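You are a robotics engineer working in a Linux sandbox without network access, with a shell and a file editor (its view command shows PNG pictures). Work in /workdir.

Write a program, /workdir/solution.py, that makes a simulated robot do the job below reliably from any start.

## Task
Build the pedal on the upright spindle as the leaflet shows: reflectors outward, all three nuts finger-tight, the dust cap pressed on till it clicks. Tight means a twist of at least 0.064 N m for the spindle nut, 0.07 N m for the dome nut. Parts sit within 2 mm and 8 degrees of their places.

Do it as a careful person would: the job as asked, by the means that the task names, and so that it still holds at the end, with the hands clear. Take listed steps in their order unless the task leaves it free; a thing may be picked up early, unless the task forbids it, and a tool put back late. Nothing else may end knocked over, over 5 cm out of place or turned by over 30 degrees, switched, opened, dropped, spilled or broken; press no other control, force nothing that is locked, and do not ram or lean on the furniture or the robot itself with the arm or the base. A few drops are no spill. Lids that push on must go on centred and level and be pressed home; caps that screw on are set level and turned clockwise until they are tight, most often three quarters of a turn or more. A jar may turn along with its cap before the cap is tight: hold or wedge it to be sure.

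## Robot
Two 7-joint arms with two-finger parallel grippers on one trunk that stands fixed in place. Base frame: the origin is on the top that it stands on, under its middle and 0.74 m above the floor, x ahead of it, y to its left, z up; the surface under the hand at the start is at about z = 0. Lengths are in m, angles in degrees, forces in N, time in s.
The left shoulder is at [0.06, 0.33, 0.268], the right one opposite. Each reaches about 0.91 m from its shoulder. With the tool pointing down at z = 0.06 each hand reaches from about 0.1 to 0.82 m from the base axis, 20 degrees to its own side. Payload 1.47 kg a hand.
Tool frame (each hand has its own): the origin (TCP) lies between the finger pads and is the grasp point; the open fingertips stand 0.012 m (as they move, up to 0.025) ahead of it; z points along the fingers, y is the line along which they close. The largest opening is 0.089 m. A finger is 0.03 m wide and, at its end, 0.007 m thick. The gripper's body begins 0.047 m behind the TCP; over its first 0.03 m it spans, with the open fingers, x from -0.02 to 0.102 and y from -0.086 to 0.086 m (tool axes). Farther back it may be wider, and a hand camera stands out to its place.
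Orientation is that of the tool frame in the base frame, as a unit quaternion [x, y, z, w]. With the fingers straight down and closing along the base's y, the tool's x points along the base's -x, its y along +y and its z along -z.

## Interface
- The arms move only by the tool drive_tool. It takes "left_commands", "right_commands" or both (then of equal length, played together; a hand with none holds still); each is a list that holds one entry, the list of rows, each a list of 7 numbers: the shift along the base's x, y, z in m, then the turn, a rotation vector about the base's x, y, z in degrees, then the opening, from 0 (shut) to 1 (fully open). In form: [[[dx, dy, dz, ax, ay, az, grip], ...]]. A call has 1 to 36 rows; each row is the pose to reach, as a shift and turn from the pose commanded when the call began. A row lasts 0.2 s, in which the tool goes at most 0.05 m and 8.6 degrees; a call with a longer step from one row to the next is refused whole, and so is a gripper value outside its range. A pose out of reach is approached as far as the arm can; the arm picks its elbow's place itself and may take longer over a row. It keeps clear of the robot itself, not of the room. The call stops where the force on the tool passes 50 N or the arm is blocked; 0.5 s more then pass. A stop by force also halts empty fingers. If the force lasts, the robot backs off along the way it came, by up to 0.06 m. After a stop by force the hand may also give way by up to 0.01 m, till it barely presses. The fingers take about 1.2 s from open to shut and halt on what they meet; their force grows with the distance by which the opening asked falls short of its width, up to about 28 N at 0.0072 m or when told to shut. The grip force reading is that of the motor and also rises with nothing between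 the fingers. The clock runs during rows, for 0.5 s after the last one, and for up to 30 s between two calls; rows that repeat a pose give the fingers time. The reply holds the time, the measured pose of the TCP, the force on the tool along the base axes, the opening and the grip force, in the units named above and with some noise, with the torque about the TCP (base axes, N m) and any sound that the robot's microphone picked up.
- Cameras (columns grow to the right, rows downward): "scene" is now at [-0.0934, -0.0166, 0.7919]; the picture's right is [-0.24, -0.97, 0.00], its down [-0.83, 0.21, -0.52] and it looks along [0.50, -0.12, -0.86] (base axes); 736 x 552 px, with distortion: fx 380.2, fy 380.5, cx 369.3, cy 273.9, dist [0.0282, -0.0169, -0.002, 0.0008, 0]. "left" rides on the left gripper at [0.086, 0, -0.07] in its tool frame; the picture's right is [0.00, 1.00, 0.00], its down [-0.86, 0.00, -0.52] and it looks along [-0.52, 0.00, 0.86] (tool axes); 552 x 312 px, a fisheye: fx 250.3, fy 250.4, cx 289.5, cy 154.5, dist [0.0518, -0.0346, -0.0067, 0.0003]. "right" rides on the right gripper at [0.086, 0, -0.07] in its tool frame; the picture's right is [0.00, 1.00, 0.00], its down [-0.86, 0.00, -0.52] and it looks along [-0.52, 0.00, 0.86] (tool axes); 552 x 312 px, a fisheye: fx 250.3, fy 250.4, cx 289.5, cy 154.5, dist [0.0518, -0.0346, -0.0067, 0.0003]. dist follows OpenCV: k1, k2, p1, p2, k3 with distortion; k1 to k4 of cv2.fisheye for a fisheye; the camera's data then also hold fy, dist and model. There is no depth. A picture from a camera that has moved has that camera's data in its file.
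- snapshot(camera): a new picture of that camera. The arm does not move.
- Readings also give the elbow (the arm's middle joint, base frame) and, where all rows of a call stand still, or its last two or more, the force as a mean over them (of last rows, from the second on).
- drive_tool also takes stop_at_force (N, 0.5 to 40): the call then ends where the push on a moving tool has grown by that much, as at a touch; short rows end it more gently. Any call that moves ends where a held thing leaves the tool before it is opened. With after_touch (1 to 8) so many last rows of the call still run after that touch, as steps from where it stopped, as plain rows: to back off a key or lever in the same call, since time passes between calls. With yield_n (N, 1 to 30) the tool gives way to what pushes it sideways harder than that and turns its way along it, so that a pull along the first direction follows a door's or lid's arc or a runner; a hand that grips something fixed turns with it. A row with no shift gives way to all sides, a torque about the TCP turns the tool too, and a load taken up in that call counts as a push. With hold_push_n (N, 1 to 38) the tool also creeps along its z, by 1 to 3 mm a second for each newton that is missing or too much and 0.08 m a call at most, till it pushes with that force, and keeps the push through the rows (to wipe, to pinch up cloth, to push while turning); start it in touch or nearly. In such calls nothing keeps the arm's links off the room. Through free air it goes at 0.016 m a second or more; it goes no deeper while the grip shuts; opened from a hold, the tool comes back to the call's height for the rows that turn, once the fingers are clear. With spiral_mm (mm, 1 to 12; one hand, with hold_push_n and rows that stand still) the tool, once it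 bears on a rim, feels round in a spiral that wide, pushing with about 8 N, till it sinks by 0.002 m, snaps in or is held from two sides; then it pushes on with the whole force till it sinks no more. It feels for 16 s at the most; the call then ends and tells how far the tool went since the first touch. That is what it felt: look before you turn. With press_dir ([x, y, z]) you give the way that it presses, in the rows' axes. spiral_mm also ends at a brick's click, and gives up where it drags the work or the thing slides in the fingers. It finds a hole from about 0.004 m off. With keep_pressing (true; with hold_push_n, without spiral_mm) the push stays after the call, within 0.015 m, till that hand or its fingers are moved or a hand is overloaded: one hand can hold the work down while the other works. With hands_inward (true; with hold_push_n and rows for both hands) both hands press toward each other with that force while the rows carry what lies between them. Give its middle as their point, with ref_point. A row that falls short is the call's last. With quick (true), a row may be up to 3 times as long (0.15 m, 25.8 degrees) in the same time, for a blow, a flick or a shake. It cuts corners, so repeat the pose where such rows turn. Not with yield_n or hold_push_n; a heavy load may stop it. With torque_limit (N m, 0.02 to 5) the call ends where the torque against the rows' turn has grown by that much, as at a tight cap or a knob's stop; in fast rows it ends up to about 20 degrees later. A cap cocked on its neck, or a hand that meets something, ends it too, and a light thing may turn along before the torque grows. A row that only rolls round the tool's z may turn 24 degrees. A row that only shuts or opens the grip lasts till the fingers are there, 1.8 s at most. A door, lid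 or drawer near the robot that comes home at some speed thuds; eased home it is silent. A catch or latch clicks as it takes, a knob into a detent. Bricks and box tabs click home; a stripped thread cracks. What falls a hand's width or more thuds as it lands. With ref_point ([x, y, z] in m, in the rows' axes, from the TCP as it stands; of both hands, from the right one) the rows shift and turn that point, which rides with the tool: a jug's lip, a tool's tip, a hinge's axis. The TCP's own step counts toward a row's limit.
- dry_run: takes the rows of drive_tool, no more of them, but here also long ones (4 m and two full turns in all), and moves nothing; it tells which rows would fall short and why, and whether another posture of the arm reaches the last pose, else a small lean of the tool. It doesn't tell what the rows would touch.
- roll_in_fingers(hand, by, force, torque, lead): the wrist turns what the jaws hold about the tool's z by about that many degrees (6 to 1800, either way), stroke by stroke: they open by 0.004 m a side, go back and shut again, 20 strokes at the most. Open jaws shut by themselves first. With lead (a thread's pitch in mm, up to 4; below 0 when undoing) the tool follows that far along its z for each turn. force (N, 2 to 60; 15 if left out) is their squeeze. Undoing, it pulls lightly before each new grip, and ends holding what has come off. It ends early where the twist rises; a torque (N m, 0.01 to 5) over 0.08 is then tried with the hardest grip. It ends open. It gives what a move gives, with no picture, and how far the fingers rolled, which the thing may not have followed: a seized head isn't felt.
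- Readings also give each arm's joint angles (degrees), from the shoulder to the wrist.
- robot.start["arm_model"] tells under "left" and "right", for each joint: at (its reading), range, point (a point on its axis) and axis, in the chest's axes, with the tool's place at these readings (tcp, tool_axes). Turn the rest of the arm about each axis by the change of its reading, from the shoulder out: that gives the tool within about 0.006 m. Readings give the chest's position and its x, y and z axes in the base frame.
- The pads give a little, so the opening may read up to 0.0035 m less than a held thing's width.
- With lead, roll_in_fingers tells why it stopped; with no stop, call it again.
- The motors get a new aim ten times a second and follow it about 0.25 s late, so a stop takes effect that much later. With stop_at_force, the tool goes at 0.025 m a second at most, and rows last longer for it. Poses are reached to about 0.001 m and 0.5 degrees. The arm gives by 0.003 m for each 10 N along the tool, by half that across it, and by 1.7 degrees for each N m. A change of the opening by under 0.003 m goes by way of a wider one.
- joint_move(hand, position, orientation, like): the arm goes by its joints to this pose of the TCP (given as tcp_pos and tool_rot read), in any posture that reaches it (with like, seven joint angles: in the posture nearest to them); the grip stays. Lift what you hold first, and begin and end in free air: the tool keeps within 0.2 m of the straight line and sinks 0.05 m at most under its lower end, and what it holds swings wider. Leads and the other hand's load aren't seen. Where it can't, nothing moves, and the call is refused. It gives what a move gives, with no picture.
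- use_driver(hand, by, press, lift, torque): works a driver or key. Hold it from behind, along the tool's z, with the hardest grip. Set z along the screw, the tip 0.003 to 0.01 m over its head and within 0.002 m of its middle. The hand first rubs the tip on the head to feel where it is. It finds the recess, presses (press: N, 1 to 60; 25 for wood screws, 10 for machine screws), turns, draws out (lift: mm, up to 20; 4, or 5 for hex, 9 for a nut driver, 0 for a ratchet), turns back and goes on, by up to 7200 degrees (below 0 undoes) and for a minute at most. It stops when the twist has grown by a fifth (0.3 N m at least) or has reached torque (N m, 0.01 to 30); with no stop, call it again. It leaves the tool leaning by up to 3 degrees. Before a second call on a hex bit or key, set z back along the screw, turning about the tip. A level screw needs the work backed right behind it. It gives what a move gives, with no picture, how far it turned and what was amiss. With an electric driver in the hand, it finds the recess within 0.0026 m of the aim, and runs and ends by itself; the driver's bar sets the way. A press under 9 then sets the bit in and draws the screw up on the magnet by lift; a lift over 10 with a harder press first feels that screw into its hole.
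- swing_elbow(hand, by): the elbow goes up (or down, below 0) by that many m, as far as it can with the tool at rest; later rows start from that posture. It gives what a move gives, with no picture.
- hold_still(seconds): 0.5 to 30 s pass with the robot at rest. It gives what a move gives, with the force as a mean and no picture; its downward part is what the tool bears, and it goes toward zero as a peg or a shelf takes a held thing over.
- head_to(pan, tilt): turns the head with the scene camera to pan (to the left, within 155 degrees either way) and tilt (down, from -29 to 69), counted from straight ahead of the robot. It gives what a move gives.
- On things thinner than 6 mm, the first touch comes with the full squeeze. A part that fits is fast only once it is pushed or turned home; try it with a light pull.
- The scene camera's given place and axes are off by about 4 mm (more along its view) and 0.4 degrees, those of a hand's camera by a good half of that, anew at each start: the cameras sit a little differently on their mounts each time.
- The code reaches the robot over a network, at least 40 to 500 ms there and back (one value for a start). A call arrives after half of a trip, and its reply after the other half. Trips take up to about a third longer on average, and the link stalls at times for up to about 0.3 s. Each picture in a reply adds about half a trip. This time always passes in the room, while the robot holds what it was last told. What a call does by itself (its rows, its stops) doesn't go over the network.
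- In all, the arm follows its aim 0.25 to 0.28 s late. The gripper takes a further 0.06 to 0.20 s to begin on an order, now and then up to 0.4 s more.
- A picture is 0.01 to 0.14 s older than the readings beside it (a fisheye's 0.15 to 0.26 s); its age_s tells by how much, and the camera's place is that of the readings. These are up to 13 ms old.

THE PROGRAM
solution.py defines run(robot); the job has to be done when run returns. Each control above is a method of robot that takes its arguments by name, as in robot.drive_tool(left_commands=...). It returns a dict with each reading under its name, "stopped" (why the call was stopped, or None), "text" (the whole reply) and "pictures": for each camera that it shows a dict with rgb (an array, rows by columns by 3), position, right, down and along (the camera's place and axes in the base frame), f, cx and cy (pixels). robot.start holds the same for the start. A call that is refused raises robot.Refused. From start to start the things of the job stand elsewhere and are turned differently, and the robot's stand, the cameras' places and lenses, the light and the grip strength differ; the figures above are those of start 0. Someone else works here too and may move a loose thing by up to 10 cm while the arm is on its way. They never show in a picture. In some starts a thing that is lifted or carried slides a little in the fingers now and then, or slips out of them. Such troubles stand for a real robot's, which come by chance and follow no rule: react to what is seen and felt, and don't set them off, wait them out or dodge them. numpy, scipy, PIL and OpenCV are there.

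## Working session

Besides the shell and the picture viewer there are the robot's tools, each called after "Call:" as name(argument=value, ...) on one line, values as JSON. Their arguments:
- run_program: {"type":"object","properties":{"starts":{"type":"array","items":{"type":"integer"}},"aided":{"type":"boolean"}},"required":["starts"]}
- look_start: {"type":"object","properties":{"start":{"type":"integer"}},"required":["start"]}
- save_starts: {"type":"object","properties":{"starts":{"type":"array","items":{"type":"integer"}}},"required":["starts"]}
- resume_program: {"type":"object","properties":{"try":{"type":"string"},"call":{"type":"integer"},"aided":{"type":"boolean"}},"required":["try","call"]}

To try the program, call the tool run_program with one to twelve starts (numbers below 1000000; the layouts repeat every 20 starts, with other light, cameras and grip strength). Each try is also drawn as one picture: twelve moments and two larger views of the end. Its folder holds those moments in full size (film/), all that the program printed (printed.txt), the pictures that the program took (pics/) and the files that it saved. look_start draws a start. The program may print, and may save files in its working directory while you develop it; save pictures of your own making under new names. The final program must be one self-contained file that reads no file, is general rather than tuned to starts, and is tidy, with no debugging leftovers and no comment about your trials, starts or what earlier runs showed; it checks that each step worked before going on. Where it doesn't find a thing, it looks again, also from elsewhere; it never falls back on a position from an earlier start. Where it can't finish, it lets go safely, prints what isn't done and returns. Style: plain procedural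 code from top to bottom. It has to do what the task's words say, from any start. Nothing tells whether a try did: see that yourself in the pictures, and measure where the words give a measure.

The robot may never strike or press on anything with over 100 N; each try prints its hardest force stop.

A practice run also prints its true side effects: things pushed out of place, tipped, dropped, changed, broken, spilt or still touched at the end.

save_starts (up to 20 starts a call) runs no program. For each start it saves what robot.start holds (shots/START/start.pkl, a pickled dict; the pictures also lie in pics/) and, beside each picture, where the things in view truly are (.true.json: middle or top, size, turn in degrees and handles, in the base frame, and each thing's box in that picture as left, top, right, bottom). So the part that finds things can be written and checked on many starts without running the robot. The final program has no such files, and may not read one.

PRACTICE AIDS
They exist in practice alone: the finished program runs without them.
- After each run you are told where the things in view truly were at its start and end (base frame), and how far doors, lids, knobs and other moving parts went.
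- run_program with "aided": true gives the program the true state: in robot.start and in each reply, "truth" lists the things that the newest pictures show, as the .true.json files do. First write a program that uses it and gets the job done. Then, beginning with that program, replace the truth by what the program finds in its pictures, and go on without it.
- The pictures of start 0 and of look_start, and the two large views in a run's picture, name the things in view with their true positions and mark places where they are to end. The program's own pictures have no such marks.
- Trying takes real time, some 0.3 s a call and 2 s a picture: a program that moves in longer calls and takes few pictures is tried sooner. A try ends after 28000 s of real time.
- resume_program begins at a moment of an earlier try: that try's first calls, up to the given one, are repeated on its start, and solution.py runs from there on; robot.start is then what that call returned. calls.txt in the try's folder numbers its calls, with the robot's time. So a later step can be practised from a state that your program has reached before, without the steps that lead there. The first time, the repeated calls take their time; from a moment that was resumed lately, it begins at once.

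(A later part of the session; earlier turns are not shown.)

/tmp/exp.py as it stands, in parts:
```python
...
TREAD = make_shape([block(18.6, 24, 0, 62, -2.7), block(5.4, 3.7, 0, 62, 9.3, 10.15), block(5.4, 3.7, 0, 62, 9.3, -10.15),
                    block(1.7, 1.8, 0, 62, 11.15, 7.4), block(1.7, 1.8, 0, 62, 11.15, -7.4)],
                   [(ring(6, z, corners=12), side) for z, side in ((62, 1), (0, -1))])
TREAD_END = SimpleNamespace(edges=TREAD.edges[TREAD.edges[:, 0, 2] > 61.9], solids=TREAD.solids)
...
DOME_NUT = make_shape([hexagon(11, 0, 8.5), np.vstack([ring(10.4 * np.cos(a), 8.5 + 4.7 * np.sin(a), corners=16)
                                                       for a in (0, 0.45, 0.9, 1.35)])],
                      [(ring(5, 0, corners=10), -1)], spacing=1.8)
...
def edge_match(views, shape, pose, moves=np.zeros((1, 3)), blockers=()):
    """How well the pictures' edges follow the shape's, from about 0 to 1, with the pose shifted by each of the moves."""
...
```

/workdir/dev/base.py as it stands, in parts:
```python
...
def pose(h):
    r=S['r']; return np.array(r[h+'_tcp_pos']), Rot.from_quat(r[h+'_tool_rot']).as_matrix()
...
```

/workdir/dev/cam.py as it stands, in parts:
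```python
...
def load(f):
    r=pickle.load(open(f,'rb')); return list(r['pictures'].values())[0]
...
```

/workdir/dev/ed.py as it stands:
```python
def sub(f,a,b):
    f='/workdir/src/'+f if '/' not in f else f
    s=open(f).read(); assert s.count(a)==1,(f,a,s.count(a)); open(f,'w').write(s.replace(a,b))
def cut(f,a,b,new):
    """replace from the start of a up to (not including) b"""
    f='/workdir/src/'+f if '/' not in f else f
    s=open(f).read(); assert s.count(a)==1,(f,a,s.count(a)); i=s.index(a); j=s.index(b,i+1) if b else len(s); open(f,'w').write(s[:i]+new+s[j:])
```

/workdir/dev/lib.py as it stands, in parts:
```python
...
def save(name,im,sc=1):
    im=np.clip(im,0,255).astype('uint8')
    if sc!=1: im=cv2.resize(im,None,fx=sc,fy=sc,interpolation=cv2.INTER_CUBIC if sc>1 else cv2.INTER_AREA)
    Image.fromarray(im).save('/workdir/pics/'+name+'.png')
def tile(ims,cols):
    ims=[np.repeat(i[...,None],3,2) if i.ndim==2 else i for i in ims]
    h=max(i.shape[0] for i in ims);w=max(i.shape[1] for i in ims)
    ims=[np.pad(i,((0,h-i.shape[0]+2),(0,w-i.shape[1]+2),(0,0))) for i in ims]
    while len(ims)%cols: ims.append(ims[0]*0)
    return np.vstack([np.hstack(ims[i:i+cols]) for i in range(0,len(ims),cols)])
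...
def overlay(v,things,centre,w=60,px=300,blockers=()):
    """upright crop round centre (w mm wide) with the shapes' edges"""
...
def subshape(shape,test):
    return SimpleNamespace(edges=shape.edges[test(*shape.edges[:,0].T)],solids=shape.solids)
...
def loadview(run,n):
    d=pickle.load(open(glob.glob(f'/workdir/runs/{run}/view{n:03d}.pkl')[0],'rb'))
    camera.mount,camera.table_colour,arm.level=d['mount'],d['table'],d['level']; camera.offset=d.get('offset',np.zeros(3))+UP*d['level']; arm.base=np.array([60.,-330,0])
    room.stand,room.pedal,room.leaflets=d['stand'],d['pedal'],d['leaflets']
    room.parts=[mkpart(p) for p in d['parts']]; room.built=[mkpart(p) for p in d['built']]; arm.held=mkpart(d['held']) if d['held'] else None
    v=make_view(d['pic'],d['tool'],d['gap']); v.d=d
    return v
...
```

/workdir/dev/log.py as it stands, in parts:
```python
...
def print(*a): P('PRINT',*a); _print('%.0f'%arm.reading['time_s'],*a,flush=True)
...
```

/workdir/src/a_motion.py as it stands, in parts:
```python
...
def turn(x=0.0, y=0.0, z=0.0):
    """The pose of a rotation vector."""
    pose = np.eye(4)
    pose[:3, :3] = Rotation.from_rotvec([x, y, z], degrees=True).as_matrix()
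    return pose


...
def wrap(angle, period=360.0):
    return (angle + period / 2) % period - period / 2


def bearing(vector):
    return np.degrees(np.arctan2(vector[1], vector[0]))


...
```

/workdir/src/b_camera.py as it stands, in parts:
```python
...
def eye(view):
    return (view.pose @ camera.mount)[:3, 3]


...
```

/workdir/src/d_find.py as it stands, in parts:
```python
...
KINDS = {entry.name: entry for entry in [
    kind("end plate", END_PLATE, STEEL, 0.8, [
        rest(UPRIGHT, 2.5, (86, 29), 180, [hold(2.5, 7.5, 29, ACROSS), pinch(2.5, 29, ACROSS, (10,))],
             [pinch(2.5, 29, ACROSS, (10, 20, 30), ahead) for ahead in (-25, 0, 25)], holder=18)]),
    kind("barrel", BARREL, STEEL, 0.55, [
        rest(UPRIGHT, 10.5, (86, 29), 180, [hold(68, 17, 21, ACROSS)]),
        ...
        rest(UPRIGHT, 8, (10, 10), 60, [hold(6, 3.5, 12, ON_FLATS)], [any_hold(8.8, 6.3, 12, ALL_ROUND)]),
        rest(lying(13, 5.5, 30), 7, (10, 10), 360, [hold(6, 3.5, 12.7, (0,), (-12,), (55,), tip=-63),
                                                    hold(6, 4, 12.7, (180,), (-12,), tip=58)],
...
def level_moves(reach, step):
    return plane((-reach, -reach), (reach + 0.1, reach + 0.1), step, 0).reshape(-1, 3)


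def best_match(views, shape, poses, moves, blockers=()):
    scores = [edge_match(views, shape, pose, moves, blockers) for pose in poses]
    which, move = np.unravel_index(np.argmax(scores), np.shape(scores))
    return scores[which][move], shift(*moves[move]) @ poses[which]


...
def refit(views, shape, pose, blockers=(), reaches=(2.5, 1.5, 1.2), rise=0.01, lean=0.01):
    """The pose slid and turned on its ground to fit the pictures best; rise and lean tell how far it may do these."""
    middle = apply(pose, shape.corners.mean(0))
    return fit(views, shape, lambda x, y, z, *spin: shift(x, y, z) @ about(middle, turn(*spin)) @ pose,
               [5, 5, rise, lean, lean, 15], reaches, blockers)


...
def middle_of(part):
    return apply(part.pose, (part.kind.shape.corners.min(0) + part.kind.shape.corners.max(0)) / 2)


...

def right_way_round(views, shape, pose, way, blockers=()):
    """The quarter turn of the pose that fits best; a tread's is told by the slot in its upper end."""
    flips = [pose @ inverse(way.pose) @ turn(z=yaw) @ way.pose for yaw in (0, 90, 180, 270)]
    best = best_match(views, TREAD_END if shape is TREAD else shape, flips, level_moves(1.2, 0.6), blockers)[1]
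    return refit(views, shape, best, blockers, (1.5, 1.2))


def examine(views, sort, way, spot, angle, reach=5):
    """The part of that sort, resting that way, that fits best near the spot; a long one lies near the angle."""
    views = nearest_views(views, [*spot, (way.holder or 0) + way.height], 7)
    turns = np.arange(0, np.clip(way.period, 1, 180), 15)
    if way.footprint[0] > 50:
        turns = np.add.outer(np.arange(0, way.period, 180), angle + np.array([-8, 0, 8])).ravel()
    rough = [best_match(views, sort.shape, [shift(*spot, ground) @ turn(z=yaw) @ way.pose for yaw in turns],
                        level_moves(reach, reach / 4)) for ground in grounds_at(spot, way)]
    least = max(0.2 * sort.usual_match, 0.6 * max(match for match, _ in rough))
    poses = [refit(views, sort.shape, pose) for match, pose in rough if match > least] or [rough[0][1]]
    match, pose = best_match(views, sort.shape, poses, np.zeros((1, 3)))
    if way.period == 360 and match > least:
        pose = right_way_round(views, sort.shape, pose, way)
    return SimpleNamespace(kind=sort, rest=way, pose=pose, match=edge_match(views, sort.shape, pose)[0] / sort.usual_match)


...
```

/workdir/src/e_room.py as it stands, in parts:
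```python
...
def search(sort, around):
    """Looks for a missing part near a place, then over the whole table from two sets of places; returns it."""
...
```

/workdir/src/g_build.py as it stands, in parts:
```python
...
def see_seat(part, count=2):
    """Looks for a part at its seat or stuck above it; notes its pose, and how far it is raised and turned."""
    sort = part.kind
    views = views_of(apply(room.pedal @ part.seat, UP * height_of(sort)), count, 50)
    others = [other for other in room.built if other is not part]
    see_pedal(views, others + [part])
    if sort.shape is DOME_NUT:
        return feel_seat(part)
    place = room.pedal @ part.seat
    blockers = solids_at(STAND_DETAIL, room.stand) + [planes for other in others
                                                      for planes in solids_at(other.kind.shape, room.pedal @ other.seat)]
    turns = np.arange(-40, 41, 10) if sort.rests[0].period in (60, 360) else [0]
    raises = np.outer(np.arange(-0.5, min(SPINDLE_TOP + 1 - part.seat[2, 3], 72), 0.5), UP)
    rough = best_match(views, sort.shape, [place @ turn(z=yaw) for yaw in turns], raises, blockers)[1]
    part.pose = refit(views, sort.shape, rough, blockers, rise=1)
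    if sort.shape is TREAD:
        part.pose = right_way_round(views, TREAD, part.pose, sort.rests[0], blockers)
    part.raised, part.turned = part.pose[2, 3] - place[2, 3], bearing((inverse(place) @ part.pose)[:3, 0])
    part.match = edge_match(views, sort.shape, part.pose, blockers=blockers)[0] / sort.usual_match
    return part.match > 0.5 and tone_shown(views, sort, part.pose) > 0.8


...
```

View /workdir/pics/a.png

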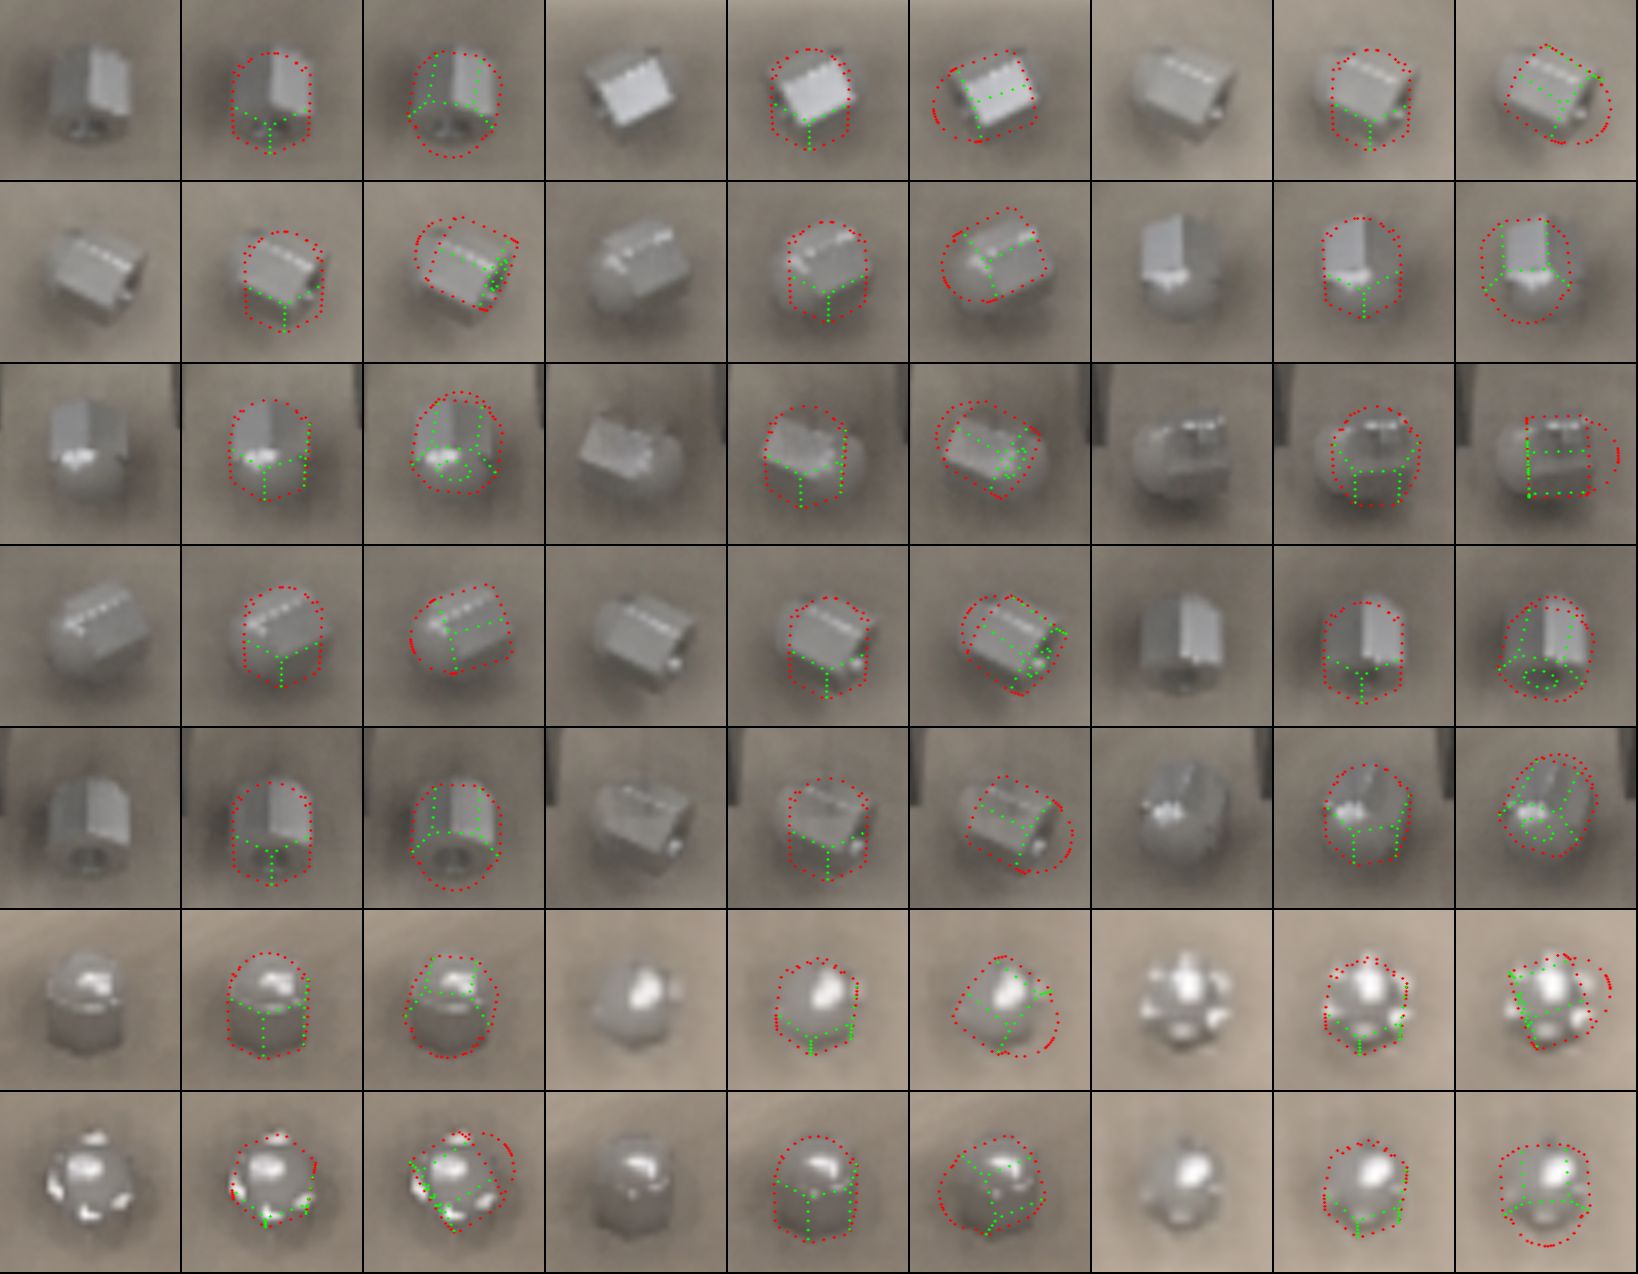

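```bash
cd /workdir; grep -h "stroke " runs/0[23]*/log.txt | sed -e 's/.*gap \([0-9.]*\).*/\1/' | sort -n | uniq -c | tr '\n' ';'; echo; for r in runs/0[23]*/log.txt; do grep -A4 "close spindle nut" $r | grep "shut gap" | awk '{printf "%s ",$4}'; done; echo; grep -h "dome nut" runs/030*/printed.txt | cut -c1-200
```

```text
      4 0.0;      4 0.1;      1 0.2;      1 9.3;      1 10.7;      1 10.8;      5 10.9;      7 11.0;      2 11.1;      7 11.2;      7 11.3;      2 11.4;      2 11.5;      2 11.9;      1 12.0;      1 12.1;      2 12.2;      1 12.4;      4 12.5;      7 12.6;     11 12.7;     10 12.9;      4 13.0;      1 13.2;
12.7 12.9 12.8 13.1 12.7 12.9 12.9 12.7 12.7 
806 DROP dome nut low from [184.5 -46.4  55.2] to [171. -44.   7.] dist 14 yaw -150.0 tilt 0 views 124
916 DROP dome nut low from [230.5 -73.2 104. ] to [160. -38.   7.] dist 79 yaw -170.0 tilt 0 views 146
761 Trying again: a finger met something beside the dome nut.
819 DROP dome nut high from [ 396. -296.  153.] to [ 499. -372.    6.] dist 128 yaw -26.0 tilt 90 views 110
926 DROP dome nut low from [ 312.1 -212.   156.5] to [ 298. -197.    7.] dist 21 yaw 17.0 tilt 0 views 124
805 DROP dome nut high from [ 355.8 -149.   153. ] to [ 302. -158.    6.] dist 55 yaw 162.0 tilt 90 views 121
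857 DROP dome nut low from [ 360.8 -233.   146.9] to [ 436. -197.    6.] dist 83 yaw 144.0 tilt 90 views 129
743 DROP dome nut low from [ 368.8 -377.5  150. ] to [ 379. -392.   13.] dist 18 yaw -29.0 tilt 0 views 97
804 DROP dome nut low from [ 344.9 -434.2  146.2] to [ 350. -423.   13.] dist 12 yaw -104.0 tilt 0 views 105
```

```bash
cd /workdir; export OMP_NUM_THREADS=1 OPENBLAS_NUM_THREADS=1; cat > dev/nutset.py <<'E'
import re,glob,pickle,numpy as np
S=[]
for f in sorted(glob.glob('/workdir/runs/0[23]*/log.txt')):
    run=f.split('/')[-2]
    for line in open(f):
        m=re.search(r'close dome nut views (\d+)\s+(?:n (\d+))?\s*(NOT THERE)?\s*\[(.*?)\].*true-bel \[(.*?)\] yaw (\S+) tilt (\S+)',line)
        if not m or m[3]: continue
        p=np.array(m[4].split(),float); d=np.array(m[5].split(),float)
        if np.abs(d).max()>5: continue
        for k in range(int(m[2] or 3)//3): S.append((run,int(m[1])+3*k,p+d,float(m[6]),float(m[7])))
for f in sorted(glob.glob('/workdir/runs/030*/printed.txt')):
    for line in open(f):
        m=re.search(r'DROP dome nut.* to \[(.*?)\] dist \d+ yaw (\S+) tilt (\S+) views (\d+)',line)
        if m: S.append((f.split('/')[-2],int(m[4]),np.array(m[1].split(),float),float(m[2]),float(m[3])))
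pickle.dump(S,open('/workdir/data/nuts.pkl','wb')); print(len(S),sum(s[4]>45 for s in S))
E
python3 dev/nutset.py
cat > dev/t52.py <<'E'
exec(open('/workdir/dev/lib.py').read())
S=pickle.load(open('/workdir/data/nuts.pkl','rb')); k=KINDS['dome nut']
for run,n,p,yaw,tilt in sorted(S,key=lambda s:s[4]):
    V=[loadview(run,j) for j in (n,n+1,n+2)]
    R=[examine(V,k,way,p[:2]+[1,-1],0,4) for way in k.rests]
    ok=(R[1].match>R[0].match)==(tilt>45); r=R[int(tilt>45)]
    print(run,n,p,tilt,'%.2f %.2f'%(R[0].match,R[1].match),'' if ok else 'WRONG',middle_of(r)-p,'%.0f'%wrap(bearing(r.pose[:3,2])-yaw) if tilt>45 else '',[round(np.linalg.norm(eye(v)-p)) for v in V])
E
sed -i 's/rest(lying(13, 5.5, 30), 7/rest(lying(13, 5.5), 7/' src/d_find.py; python3 dev/t52.py
```

```text
92 33
021_start0 126 [ 362. -359.    7.] 0.0 1.09 0.74  [-0.18  0.11 -0.46]  [163, 164, 164]
021_start0 140 [ 501. -139.    7.] 0.0 0.90 0.72  [ 0.3  -0.31 -0.46]  [162, 160, 159]
021_start1 126 [ 485. -165.    7.] 0.0 0.97 0.74  [ 0.69 -0.01 -0.46]  [159, 184, 194]
021_start1 137 [220. -48.   7.] 0.0 1.03 0.75  [-0.02  0.84 -0.46]  [160, 156, 161]
021_start1 179 [ 175. -353.    7.] 0.0 0.75 0.65  [ 0.93 -0.2  -0.46]  [230, 251, 281]
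021_start1 190 [223. -42.   7.] 0.0 0.98 0.69  [ 0.21  0.55 -0.46]  [170, 169, 168]
022_start2 21 [ 304. -263.   13.] 0.0 0.96 0.69  [ 0.2  -0.55 -0.46]  [178, 179, 175]
022_start2 24 [ 304. -263.   13.] 0.0 0.74 0.76 WRONG [ 0.13 -0.85 -0.46]  [180, 182, 181]
022_start2 27 [ 304. -263.   13.] 0.0 0.70 0.70 WRONG [ 0.02 -0.82 -0.46]  [181, 180, 180]
022_start2 30 [ 304. -263.   13.] 0.0 0.77 0.65  [ 0.28 -0.85 -0.46]  [178, 180, 180]
022_start2 33 [ 304. -263.   13.] 0.0 0.79 0.78  [ 0.31 -0.81 -0.46]  [180, 180, 179]
022_start2 41 [ 303. -262.   13.] 0.0 1.01 0.77  [ 0.38 -0.54 -0.46]  [180, 161, 178]
023_start15 131 [502. -59.   7.] 0.0 1.26 0.91  [-0.17  0.16 -0.46]  [162, 163, 178]
023_start16 146 [419. -89.   7.] 0.0 0.99 0.86  [ 0.53  0.07 -0.46]  [162, 162, 162]
023_start16 160 [ 429. -300.   17.] 0.0 1.37 0.88  [-0.08  0.48 -0.46]  [161, 162, 161]
023_start2 21 [ 304. -263.   13.] 0.0 0.96 0.67  [ 0.3  -0.61 -0.46]  [178, 179, 183]
023_start2 27 [ 480. -471.    7.] 0.0 0.90 0.77  [-0.13 -0.57 -0.46]  [163, 167, 185]
025_start2 21 [ 304. -263.   13.] 0.0 1.12 0.81  [ 0.3  -0.52 -0.46]  [178, 180, 184]
025_start2 27 [ 480. -465.    7.] 0.0 0.94 0.66  [ 0.17 -0.14 -0.46]  [161, 163, 163]
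025_start2 30 [ 480. -465.    7.] 0.0 0.75 0.56  [ 0.06 -0.24 -0.46]  [144, 144, 136]
025_start2 156 [ 190. -275.    7.] 0.0 0.74 0.77 WRONG [ 0.47 -0.84 -0.46]  [179, 190, 226]
025_start2 159 [ 190. -275.    7.] 0.0 0.92 0.75  [ 0.29 -0.59 -0.46]  [138, 207, 134]
025_start2 165 [ 402. -224.    7.] 0.0 0.79 0.69  [ 0.12 -0.96 -0.46]  [162, 161, 159]
025_start2 180 [ 480. -465.    7.] 0.0 0.91 0.66  [-0.07 -0.47 -0.46]  [160, 161, 181]
030_start12 107 [ 194. -207.    7.] 0.0 0.61 0.64 WRONG [ 0.76 -0.03 -0.46]  [193, 211, 192]
030_start12 110 [ 194. -207.    7.] 0.0 0.88 0.71  [ 0.65  0.08 -0.46]  [192, 192, 193]
030_start12 116 [172. -43.   7.] 0.0 0.88 0.55  [ 0.3   0.05 -0.46]  [162, 162, 163]
030_start12 119 [172. -43.   7.] 0.0 0.90 0.57  [ 0.03 -0.02 -0.46]  [145, 144, 143]
030_start12 138 [171. -44.   7.] 0.0 0.85 0.61  [ 0.8   0.38 -0.46]  [160, 161, 197]
030_start12 141 [171. -44.   7.] 0.0 0.83 0.57  [ 0.79  0.46 -0.46]  [134, 157, 198]
030_start19 101 [ 413. -379.   17.] 0.0 1.23 0.82  [-0.09 -0.05 -0.46]  [153, 153, 152]
030_start19 105 [ 413. -379.   17.] 0.0 1.10 0.75  [-0.44  0.02 -0.46]  [153, 152, 153]
030_start19 113 [ 237. -281.    7.] 0.0 1.16 0.74  [ 0.91 -0.16 -0.46]  [153, 155, 154]
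030_start19 119 [ 163. -138.    7.] 0.0 1.20 0.81  [ 0.58 -0.18 -0.46]  [153, 153, 153]
030_start3 113 [ 435. -131.    7.] 0.0 0.86 0.71  [ 0.   -0.35 -0.46]  [162, 163, 161]
030_start3 116 [ 435. -131.    7.] 0.0 1.02 0.68  [-0.11 -0.55 -0.46]  [144, 132, 146]
030_start3 124 [ 392. -397.   17.] 0.0 1.16 0.81  [-0.24  0.21 -0.46]  [163, 161, 162]
030_start9 92 [ 428. -556.   17.] 0.0 1.44 0.97  [-0.24 -0.36 -0.46]  [161, 161, 162]
030_start9 100 [ 281. -581.   17.] 0.0 1.27 0.90  [-0.58  0.1  -0.46]  [163, 162, 160]
031_start3 134 [ 435. -131.    7.] 0.0 1.00 0.73  [-0.44 -0.26 -0.46]  [161, 159, 159]
031_start3 137 [ 435. -131.    7.] 0.0 0.90 0.60  [-0.49 -0.3  -0.46]  [133, 138, 143]
031_start3 151 [ 390. -396.   17.] 0.0 0.84 0.51  [ 0.18 -0.3  -0.46]  [161, 161, 158]
031_start5 135 [ 319. -381.    7.] 0.0 1.18 0.72  [-0.39 -0.45 -0.46]  [161, 161, 162]
031_start5 149 [142. -83.   7.] 0.0 1.05 0.79  [-0.46 -0.12 -0.46]  [161, 160, 165]
031_start7 141 [ 472. -385.    7.] 0.0 0.89 0.71  [ 0.25  0.43 -0.46]  [178, 274, 269]
031_start7 144 [ 472. -385.    7.] 0.0 0.87 0.68  [-0.17  0.5  -0.46]  [178, 181, 275]
031_start7 148 [ 472. -385.    7.] 0.0 0.78 0.65  [-0.77  0.33 -0.46]  [180, 176, 266]
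031_start7 151 [ 472. -385.    7.] 0.0 1.10 0.66  [-0.16  0.83 -0.46]  [178, 181, 273]
031_start7 155 [ 472. -385.    7.] 0.0 0.77 0.60  [-0.41  1.65 -0.46]  [181, 175, 270]
031_start7 158 [ 472. -385.    7.] 0.0 1.04 0.66  [-0.08  0.47 -0.46]  [176, 179, 274]
031_start7 164 [ 133. -135.    7.] 0.0 1.30 0.80  [ 0.53  0.14 -0.46]  [160, 160, 160]
031_start7 178 [ 223. -175.    7.] 0.0 0.62 0.61  [ 1.24  0.23 -0.46]  [176, 157, 183]
031_start7 181 [ 223. -175.    7.] 0.0 0.90 0.68  [ 0.46  0.56 -0.46]  [162, 146, 177]
031_start7 187 [ 165. -154.    7.] 0.0 1.17 0.75  [-0.17 -0.16 -0.46]  [161, 160, 160]
030_start12 124 [171. -44.   7.] 0.0 0.86 0.63  [ 0.63  0.27 -0.46]  [162, 162, 162]
030_start12 146 [160. -38.   7.] 0.0 0.72 0.80 WRONG [-0.46 -0.07 -0.46]  [186, 161, 162]
030_start19 124 [ 298. -197.    7.] 0.0 1.15 0.85  [ 0.65 -0.53 -0.46]  [157, 156, 153]
030_start9 97 [ 379. -392.   13.] 0.0 0.95 0.66  [-0.42  0.23 -0.46]  [178, 180, 184]
030_start9 105 [ 350. -423.   13.] 0.0 0.83 0.49  [ 0.24  0.13 -0.46]  [177, 159, 181]
022_start2 48 [ 298. -283.    6.] 90.0 0.99 1.12  [-0.    3.74 -0.5 ] -151 [184, 185, 186]
022_start2 54 [ 298. -283.    6.] 90.0 1.08 1.20  [-0.06  3.74 -0.5 ] -149 [187, 186, 184]
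022_start2 57 [ 298. -283.    6.] 90.0 1.01 1.15  [-0.21  3.7  -0.5 ] -150 [185, 197, 186]
025_start15 21 [374. -28.   6.] 90.0 1.16 1.35  [ 0.16  0.27 -0.5 ] 91 [165, 168, 168]
025_start15 25 [375. -28.   6.] 90.0 1.03 1.23  [-0.06  0.46 -0.5 ] 89 [163, 164, 164]
025_start15 28 [375. -28.   6.] 90.0 1.04 1.32  [-0.19  0.36 -0.5 ] 91 [143, 161, 163]
031_start3 155 [ 393. -403.    6.] 90.0 0.77 0.91  [-0.03 -0.36 -0.5 ] 91 [173, 171, 165]
031_start3 166 [ 392. -403.    6.] 90.0 0.79 0.90  [ 0.81  4.02 -0.5 ] -90 [163, 159, 159]
031_start3 169 [ 392. -403.    6.] 90.0 0.47 0.72  [ 0.65  4.14 -0.5 ] -90 [135, 131, 135]
031_start3 180 [ 392. -403.    6.] 90.0 0.72 0.79  [ 0.86  3.83 -0.5 ] -91 [156, 160, 160]
031_start3 183 [ 392. -403.    6.] 90.0 0.47 0.69  [ 0.76  3.74 -0.5 ] -90 [130, 133, 137]
031_start3 186 [ 392. -403.    6.] 90.0 0.72 0.63 WRONG [ 0.16  3.46 -0.5 ] -89 [159, 155, 158]
031_start3 189 [ 392. -403.    6.] 90.0 0.47 0.56  [ 0.38  3.52 -0.5 ] -89 [130, 127, 144]
031_start3 200 [ 393. -403.    6.] 90.0 0.76 0.89  [-0.13  3.56 -0.5 ] -91 [162, 157, 165]
031_start3 203 [ 393. -403.    6.] 90.0 0.49 0.71  [ 0.1  3.6 -0.5] -91 [134, 132, 134]
031_start3 214 [ 393. -404.    6.] 90.0 0.87 0.84 WRONG [-0.05  4.2  -0.5 ] -86 [161, 157, 158]
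031_start3 217 [ 384. -408.    6.] 90.0 0.82 1.02  [ 0.16 -0.59 -0.5 ] 89 [164, 163, 156]
031_start3 220 [ 384. -408.    6.] 90.0 0.61 0.92  [ 0.53  3.96 -0.5 ] -89 [132, 128, 134]
031_start3 226 [ 216. -177.    6.] 90.0 0.90 0.99  [-1.92  3.27 -0.5 ] -90 [161, 163, 161]
031_start3 230 [ 216. -177.    6.] 90.0 0.91 0.79 WRONG [-2.03  3.39 -0.5 ] -90 [159, 158, 160]
031_start3 233 [ 216. -177.    6.] 90.0 0.60 0.56 WRONG [-2.19  3.51 -0.5 ] -92 [141, 141, 140]
031_start3 237 [ 216. -176.    6.] 90.0 0.85 0.77 WRONG [-2.26  3.22 -0.5 ] -90 [159, 160, 161]
031_start3 240 [ 216. -176.    6.] 90.0 0.79 0.92  [-2.26  3.11 -0.5 ] -90 [142, 142, 143]
031_start3 253 [ 154. -162.    6.] 90.0 1.01 1.21  [ 0.44 -0.65 -0.5 ] 90 [159, 159, 161]
031_start3 257 [ 153. -163.    6.] 90.0 0.84 1.14  [ 0.58 -0.05 -0.5 ] 89 [162, 162, 161]
031_start3 260 [ 153. -163.    6.] 90.0 0.83 1.26  [ 0.8  -0.11 -0.5 ] 89 [143, 143, 135]
031_start3 266 [186. -97.   6.] 90.0 0.86 1.06  [ 0.25 -0.46 -0.5 ] 89 [159, 158, 158]
031_start3 269 [186. -97.   6.] 90.0 0.76 1.08  [ 0.13 -0.58 -0.5 ] 89 [140, 140, 140]
031_start3 282 [ 217. -210.    6.] 90.0 0.79 0.74 WRONG [-3.66  2.65 -0.5 ] -93 [163, 162, 162]
031_start3 285 [ 217. -210.    6.] 90.0 0.85 0.84 WRONG [-3.52  2.61 -0.5 ] -90 [146, 144, 145]
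030_start19 110 [ 499. -372.    6.] 90.0 0.91 1.29  [-0.35 -0.37 -0.5 ] 140 [160, 153, 153]
030_start3 121 [ 302. -158.    6.] 90.0 0.94 1.02  [ 0.42 -0.17 -0.5 ] -129 [191, 192, 193]
030_start3 129 [ 436. -197.    6.] 90.0 0.99 0.95 WRONG [ 3.82  1.04 -0.5 ] -123 [159, 161, 160]
```

```bash
cd /workdir; export OMP_NUM_THREADS=1 OPENBLAS_NUM_THREADS=1; cat > dev/t53.py <<'E'
exec(open('/workdir/dev/lib.py').read())
S=pickle.load(open('/workdir/data/nuts.pkl','rb')); k=KINDS['dome nut']
ims=[]
for key in (('031_start3',230),('031_start3',186),('030_start3',129),('022_start2',48),('030_start12',146),('030_start12',107),('022_start2',24),('025_start2',156)):
    run,n,p,yaw,tilt=[s for s in S if s[:2]==key][0]
    for j in (n,n+1,n+2):
        v=loadview(run,j)
        ims.append(overlay(v,[],p,26,170))
        rgb=v.rgb
        for ch,g in ((1,600),):
            v.rgb=np.repeat(np.float32(128+v.colour[...,ch:ch+1]*g),3,2); ims.append(overlay(v,[],p,26,170))
        v.rgb=np.float32(np.repeat(np.hypot(*v.grain.transpose(2,0,1))[...,None]*255,3,2)); ims.append(overlay(v,[],p,26,170))
save('a',tile(ims,9))
E
python3 dev/t53.py
```

```text
(no output)
```

View /workdir/pics/a.png

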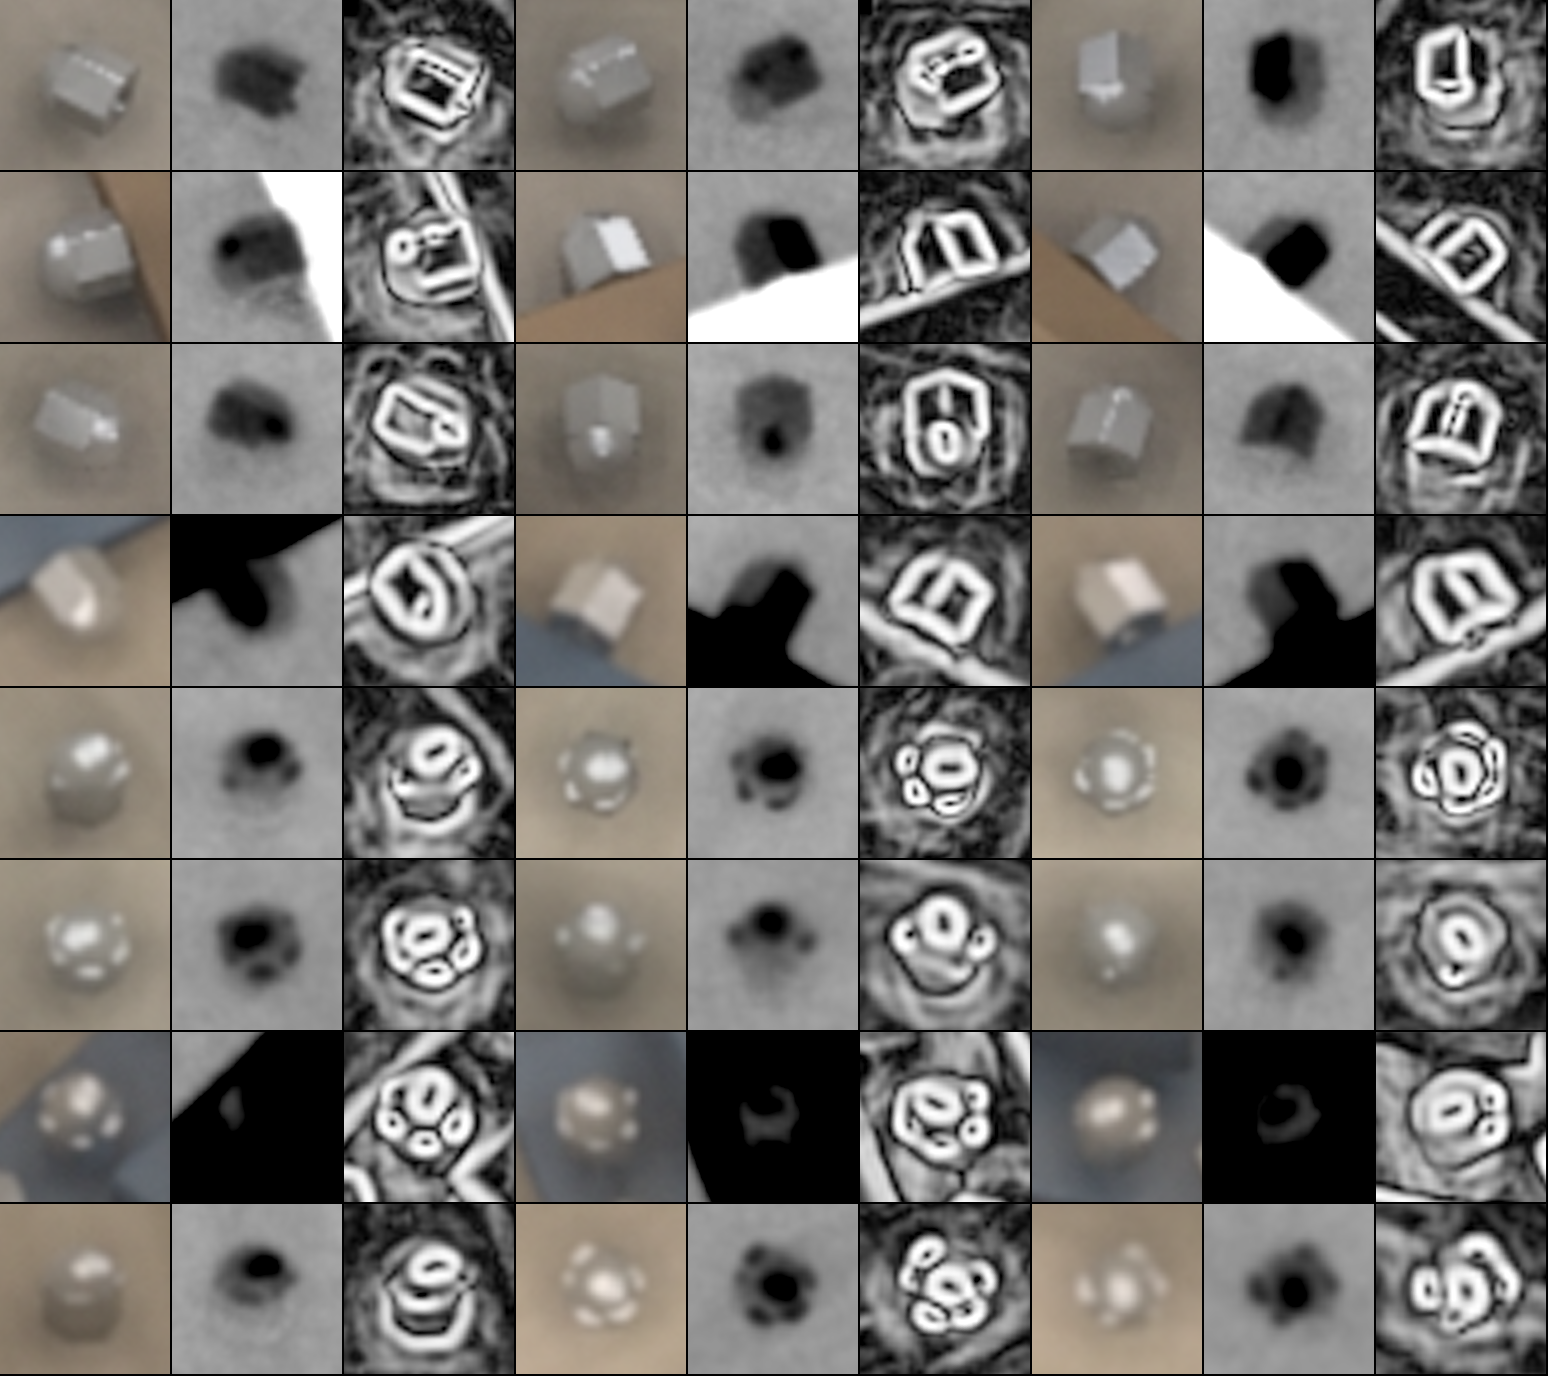

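```bash
cd /workdir; export OMP_NUM_THREADS=1 OPENBLAS_NUM_THREADS=1; cat dev/ed.py; python3 - <<'E'
exec(open('dev/ed.py').read())
sub('d_find.py','turns = np.arange(0, np.clip(way.period, 1, 180), 15)','turns = np.arange(0, 90 if way.period == 360 and sort.shape is TREAD else max(way.period, 1), 15)')
sub('d_find.py','''    if way.period == 360 and match > least:
        pose = right_way_round(views, sort.shape, pose, way)''','''    if way.period == 360 and sort.shape is TREAD and match > least:
        pose = right_way_round(views, pose)''')
cut('d_find.py','def right_way_round','def examine','''def right_way_round(views, pose, blockers=()):
    """The quarter turn of a tread's pose at which the slot in its upper end fits best."""
    flips = [pose @ turn(z=yaw) for yaw in (0, 90, 180, 270)]
    best = best_match(views, TREAD_END, flips, level_moves(1.2, 0.6), blockers)[1]
    return refit(views, TREAD, best, blockers, (1.5, 1.2))


''')
sub('g_build.py','right_way_round(views, TREAD, part.pose, sort.rests[0], blockers)','right_way_round(views, part.pose, blockers)')
E
python3 dev/t52.py > /tmp/t52.txt; grep -c WRONG /tmp/t52.txt; awk '{print}' /tmp/t52.txt | grep "WRONG\| 90.0 "
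```

```text
def sub(f,a,b):
    f='/workdir/src/'+f if '/' not in f else f
    s=open(f).read(); assert s.count(a)==1,(f,a,s.count(a)); open(f,'w').write(s.replace(a,b))
def cut(f,a,b,new):
    """replace from the start of a up to (not including) b"""
    f='/workdir/src/'+f if '/' not in f else f
    s=open(f).read(); assert s.count(a)==1,(f,a,s.count(a)); i=s.index(a); j=s.index(b,i+1) if b else len(s); open(f,'w').write(s[:i]+new+s[j:])
3
025_start2 156 [ 190. -275.    7.] 0.0 0.74 0.76 WRONG [ 0.47 -0.84 -0.46]  [179, 190, 226]
031_start7 178 [ 223. -175.    7.] 0.0 0.62 0.73 WRONG [ 1.24  0.23 -0.46]  [176, 157, 183]
030_start12 146 [160. -38.   7.] 0.0 0.72 0.80 WRONG [-0.46 -0.07 -0.46]  [186, 161, 162]
022_start2 48 [ 298. -283.    6.] 90.0 0.99 1.25  [ 0.01 -0.64 -0.5 ] 30 [184, 185, 186]
022_start2 54 [ 298. -283.    6.] 90.0 1.08 1.30  [ 0.1  -0.63 -0.5 ] 31 [187, 186, 184]
022_start2 57 [ 298. -283.    6.] 90.0 1.01 1.20  [-0.15 -0.73 -0.5 ] 30 [185, 197, 186]
025_start15 21 [374. -28.   6.] 90.0 1.16 1.35  [ 0.16  0.27 -0.5 ] 91 [165, 168, 168]
025_start15 25 [375. -28.   6.] 90.0 1.03 1.23  [-0.06  0.47 -0.5 ] 88 [163, 164, 164]
025_start15 28 [375. -28.   6.] 90.0 1.04 1.31  [-0.23  0.36 -0.5 ] 90 [143, 161, 163]
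031_start3 155 [ 393. -403.    6.] 90.0 0.77 0.92  [-0.04 -0.36 -0.5 ] 91 [173, 171, 165]
031_start3 166 [ 392. -403.    6.] 90.0 0.79 1.08  [ 0.27 -0.59 -0.5 ] 89 [163, 159, 159]
031_start3 169 [ 392. -403.    6.] 90.0 0.47 0.82  [ 0.2  -0.41 -0.5 ] 91 [135, 131, 135]
031_start3 180 [ 392. -403.    6.] 90.0 0.72 0.94  [ 0.29 -0.79 -0.5 ] 90 [156, 160, 160]
031_start3 183 [ 392. -403.    6.] 90.0 0.47 0.79  [ 0.31 -0.84 -0.5 ] 90 [130, 133, 137]
031_start3 186 [ 392. -403.    6.] 90.0 0.72 0.84  [-0.28 -1.08 -0.5 ] 91 [159, 155, 158]
031_start3 189 [ 392. -403.    6.] 90.0 0.47 0.82  [ 0.   -1.07 -0.5 ] 91 [130, 127, 144]
031_start3 200 [ 393. -403.    6.] 90.0 0.76 0.99  [-0.47 -1.1  -0.5 ] 90 [162, 157, 165]
031_start3 203 [ 393. -403.    6.] 90.0 0.49 0.81  [-0.17 -1.   -0.5 ] 90 [134, 132, 134]
031_start3 214 [ 393. -404.    6.] 90.0 0.87 1.02  [-0.21 -0.24 -0.5 ] 89 [161, 157, 158]
031_start3 217 [ 384. -408.    6.] 90.0 0.82 1.03  [ 0.15 -0.59 -0.5 ] 89 [164, 163, 156]
031_start3 220 [ 384. -408.    6.] 90.0 0.61 1.14  [ 0.39 -0.6  -0.5 ] 91 [132, 128, 134]
031_start3 226 [ 216. -177.    6.] 90.0 0.90 1.08  [ 0.4  -0.68 -0.5 ] 90 [161, 163, 161]
031_start3 230 [ 216. -177.    6.] 90.0 0.91 1.04  [ 0.11 -0.51 -0.5 ] 88 [159, 158, 160]
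031_start3 233 [ 216. -177.    6.] 90.0 0.60 0.96  [ 0.07 -0.56 -0.5 ] 91 [141, 141, 140]
031_start3 237 [ 216. -176.    6.] 90.0 0.85 1.08  [-0.04 -0.75 -0.5 ] 90 [159, 160, 161]
031_start3 240 [ 216. -176.    6.] 90.0 0.79 1.10  [-0.02 -0.81 -0.5 ] 90 [142, 142, 143]
031_start3 253 [ 154. -162.    6.] 90.0 1.01 1.21  [ 0.43 -0.63 -0.5 ] 91 [159, 159, 161]
031_start3 257 [ 153. -163.    6.] 90.0 0.84 1.15  [ 0.57 -0.06 -0.5 ] 89 [162, 162, 161]
031_start3 260 [ 153. -163.    6.] 90.0 0.83 1.26  [ 0.81 -0.09 -0.5 ] 89 [143, 143, 135]
031_start3 266 [186. -97.   6.] 90.0 0.86 1.06  [ 0.27 -0.44 -0.5 ] 89 [159, 158, 158]
031_start3 269 [186. -97.   6.] 90.0 0.76 1.08  [ 0.12 -0.58 -0.5 ] 89 [140, 140, 140]
031_start3 282 [ 217. -210.    6.] 90.0 0.79 1.15  [ 0.2  0.2 -0.5] 88 [163, 162, 162]
031_start3 285 [ 217. -210.    6.] 90.0 0.85 1.16  [ 0.49  0.26 -0.5 ] 90 [146, 144, 145]
030_start19 110 [ 499. -372.    6.] 90.0 0.91 1.30  [-0.4  -0.39 -0.5 ] 140 [160, 153, 153]
030_start3 121 [ 302. -158.    6.] 90.0 0.94 1.01  [ 0.31  0.05 -0.5 ] -130 [191, 192, 193]
030_start3 129 [ 436. -197.    6.] 90.0 0.99 1.14  [-0.31 -0.64 -0.5 ] 58 [159, 161, 160]
```

```bash
cd /workdir; export OMP_NUM_THREADS=1 OPENBLAS_NUM_THREADS=1; cat > dev/t54.py <<'E'
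exec(open('/workdir/dev/lib.py').read())
S=pickle.load(open('/workdir/data/nuts.pkl','rb')); k=KINDS['dome nut']
ridge=subshape(DOME_NUT,lambda x,y,z:(z>0.1)&(z<8.4)); prism=subshape(DOME_NUT,lambda x,y,z:z<8.51)
out=[]
for run,n,p,yaw,tilt in sorted(S,key=lambda s:s[4]):
    V=[loadview(run,j) for j in (n,n+1,n+2)]
    R=[examine(V,k,way,p[:2]+[1,-1],0,4) for way in k.rests]
    out.append([tilt>45,R[0].match,R[1].match,edge_match(V,ridge,R[1].pose)[0]/.32,edge_match(V,prism,R[1].pose)[0]/.32,edge_match(V,ridge,R[0].pose)[0]/.32])
o=np.array(out); np.save('/tmp/o.npy',o)
for name,f in (('all',o[:,2]/o[:,1]),('ridge',o[:,3]),('ridge/up',o[:,3]/o[:,1]),('prism/up',o[:,4]/o[:,1]),('diff',o[:,3]-o[:,5])):
    print(name,'upright top',np.sort(f[o[:,0]==0])[-6:],'lying low',np.sort(f[o[:,0]==1])[:6])
E
python3 dev/t54.py
```

```text
all upright top [0.95 0.98 0.99 1.03 1.11 1.18] lying low [1.06 1.14 1.15 1.16 1.17 1.17]
ridge upright top [0.69 0.72 0.75 0.82 0.84 0.9 ] lying low [0.96 0.98 1.   1.02 1.04 1.12]
ridge/up upright top [0.73 0.76 0.78 0.87 1.07 1.44] lying low [1.22 1.31 1.35 1.36 1.38 1.39]
prism/up upright top [0.85 0.94 0.94 0.94 0.99 1.08] lying low [0.79 1.1  1.11 1.13 1.14 1.14]
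diff upright top [0.41 0.44 0.54 0.58 0.66 0.86] lying low [0.52 0.55 0.59 0.61 0.63 0.71]
```

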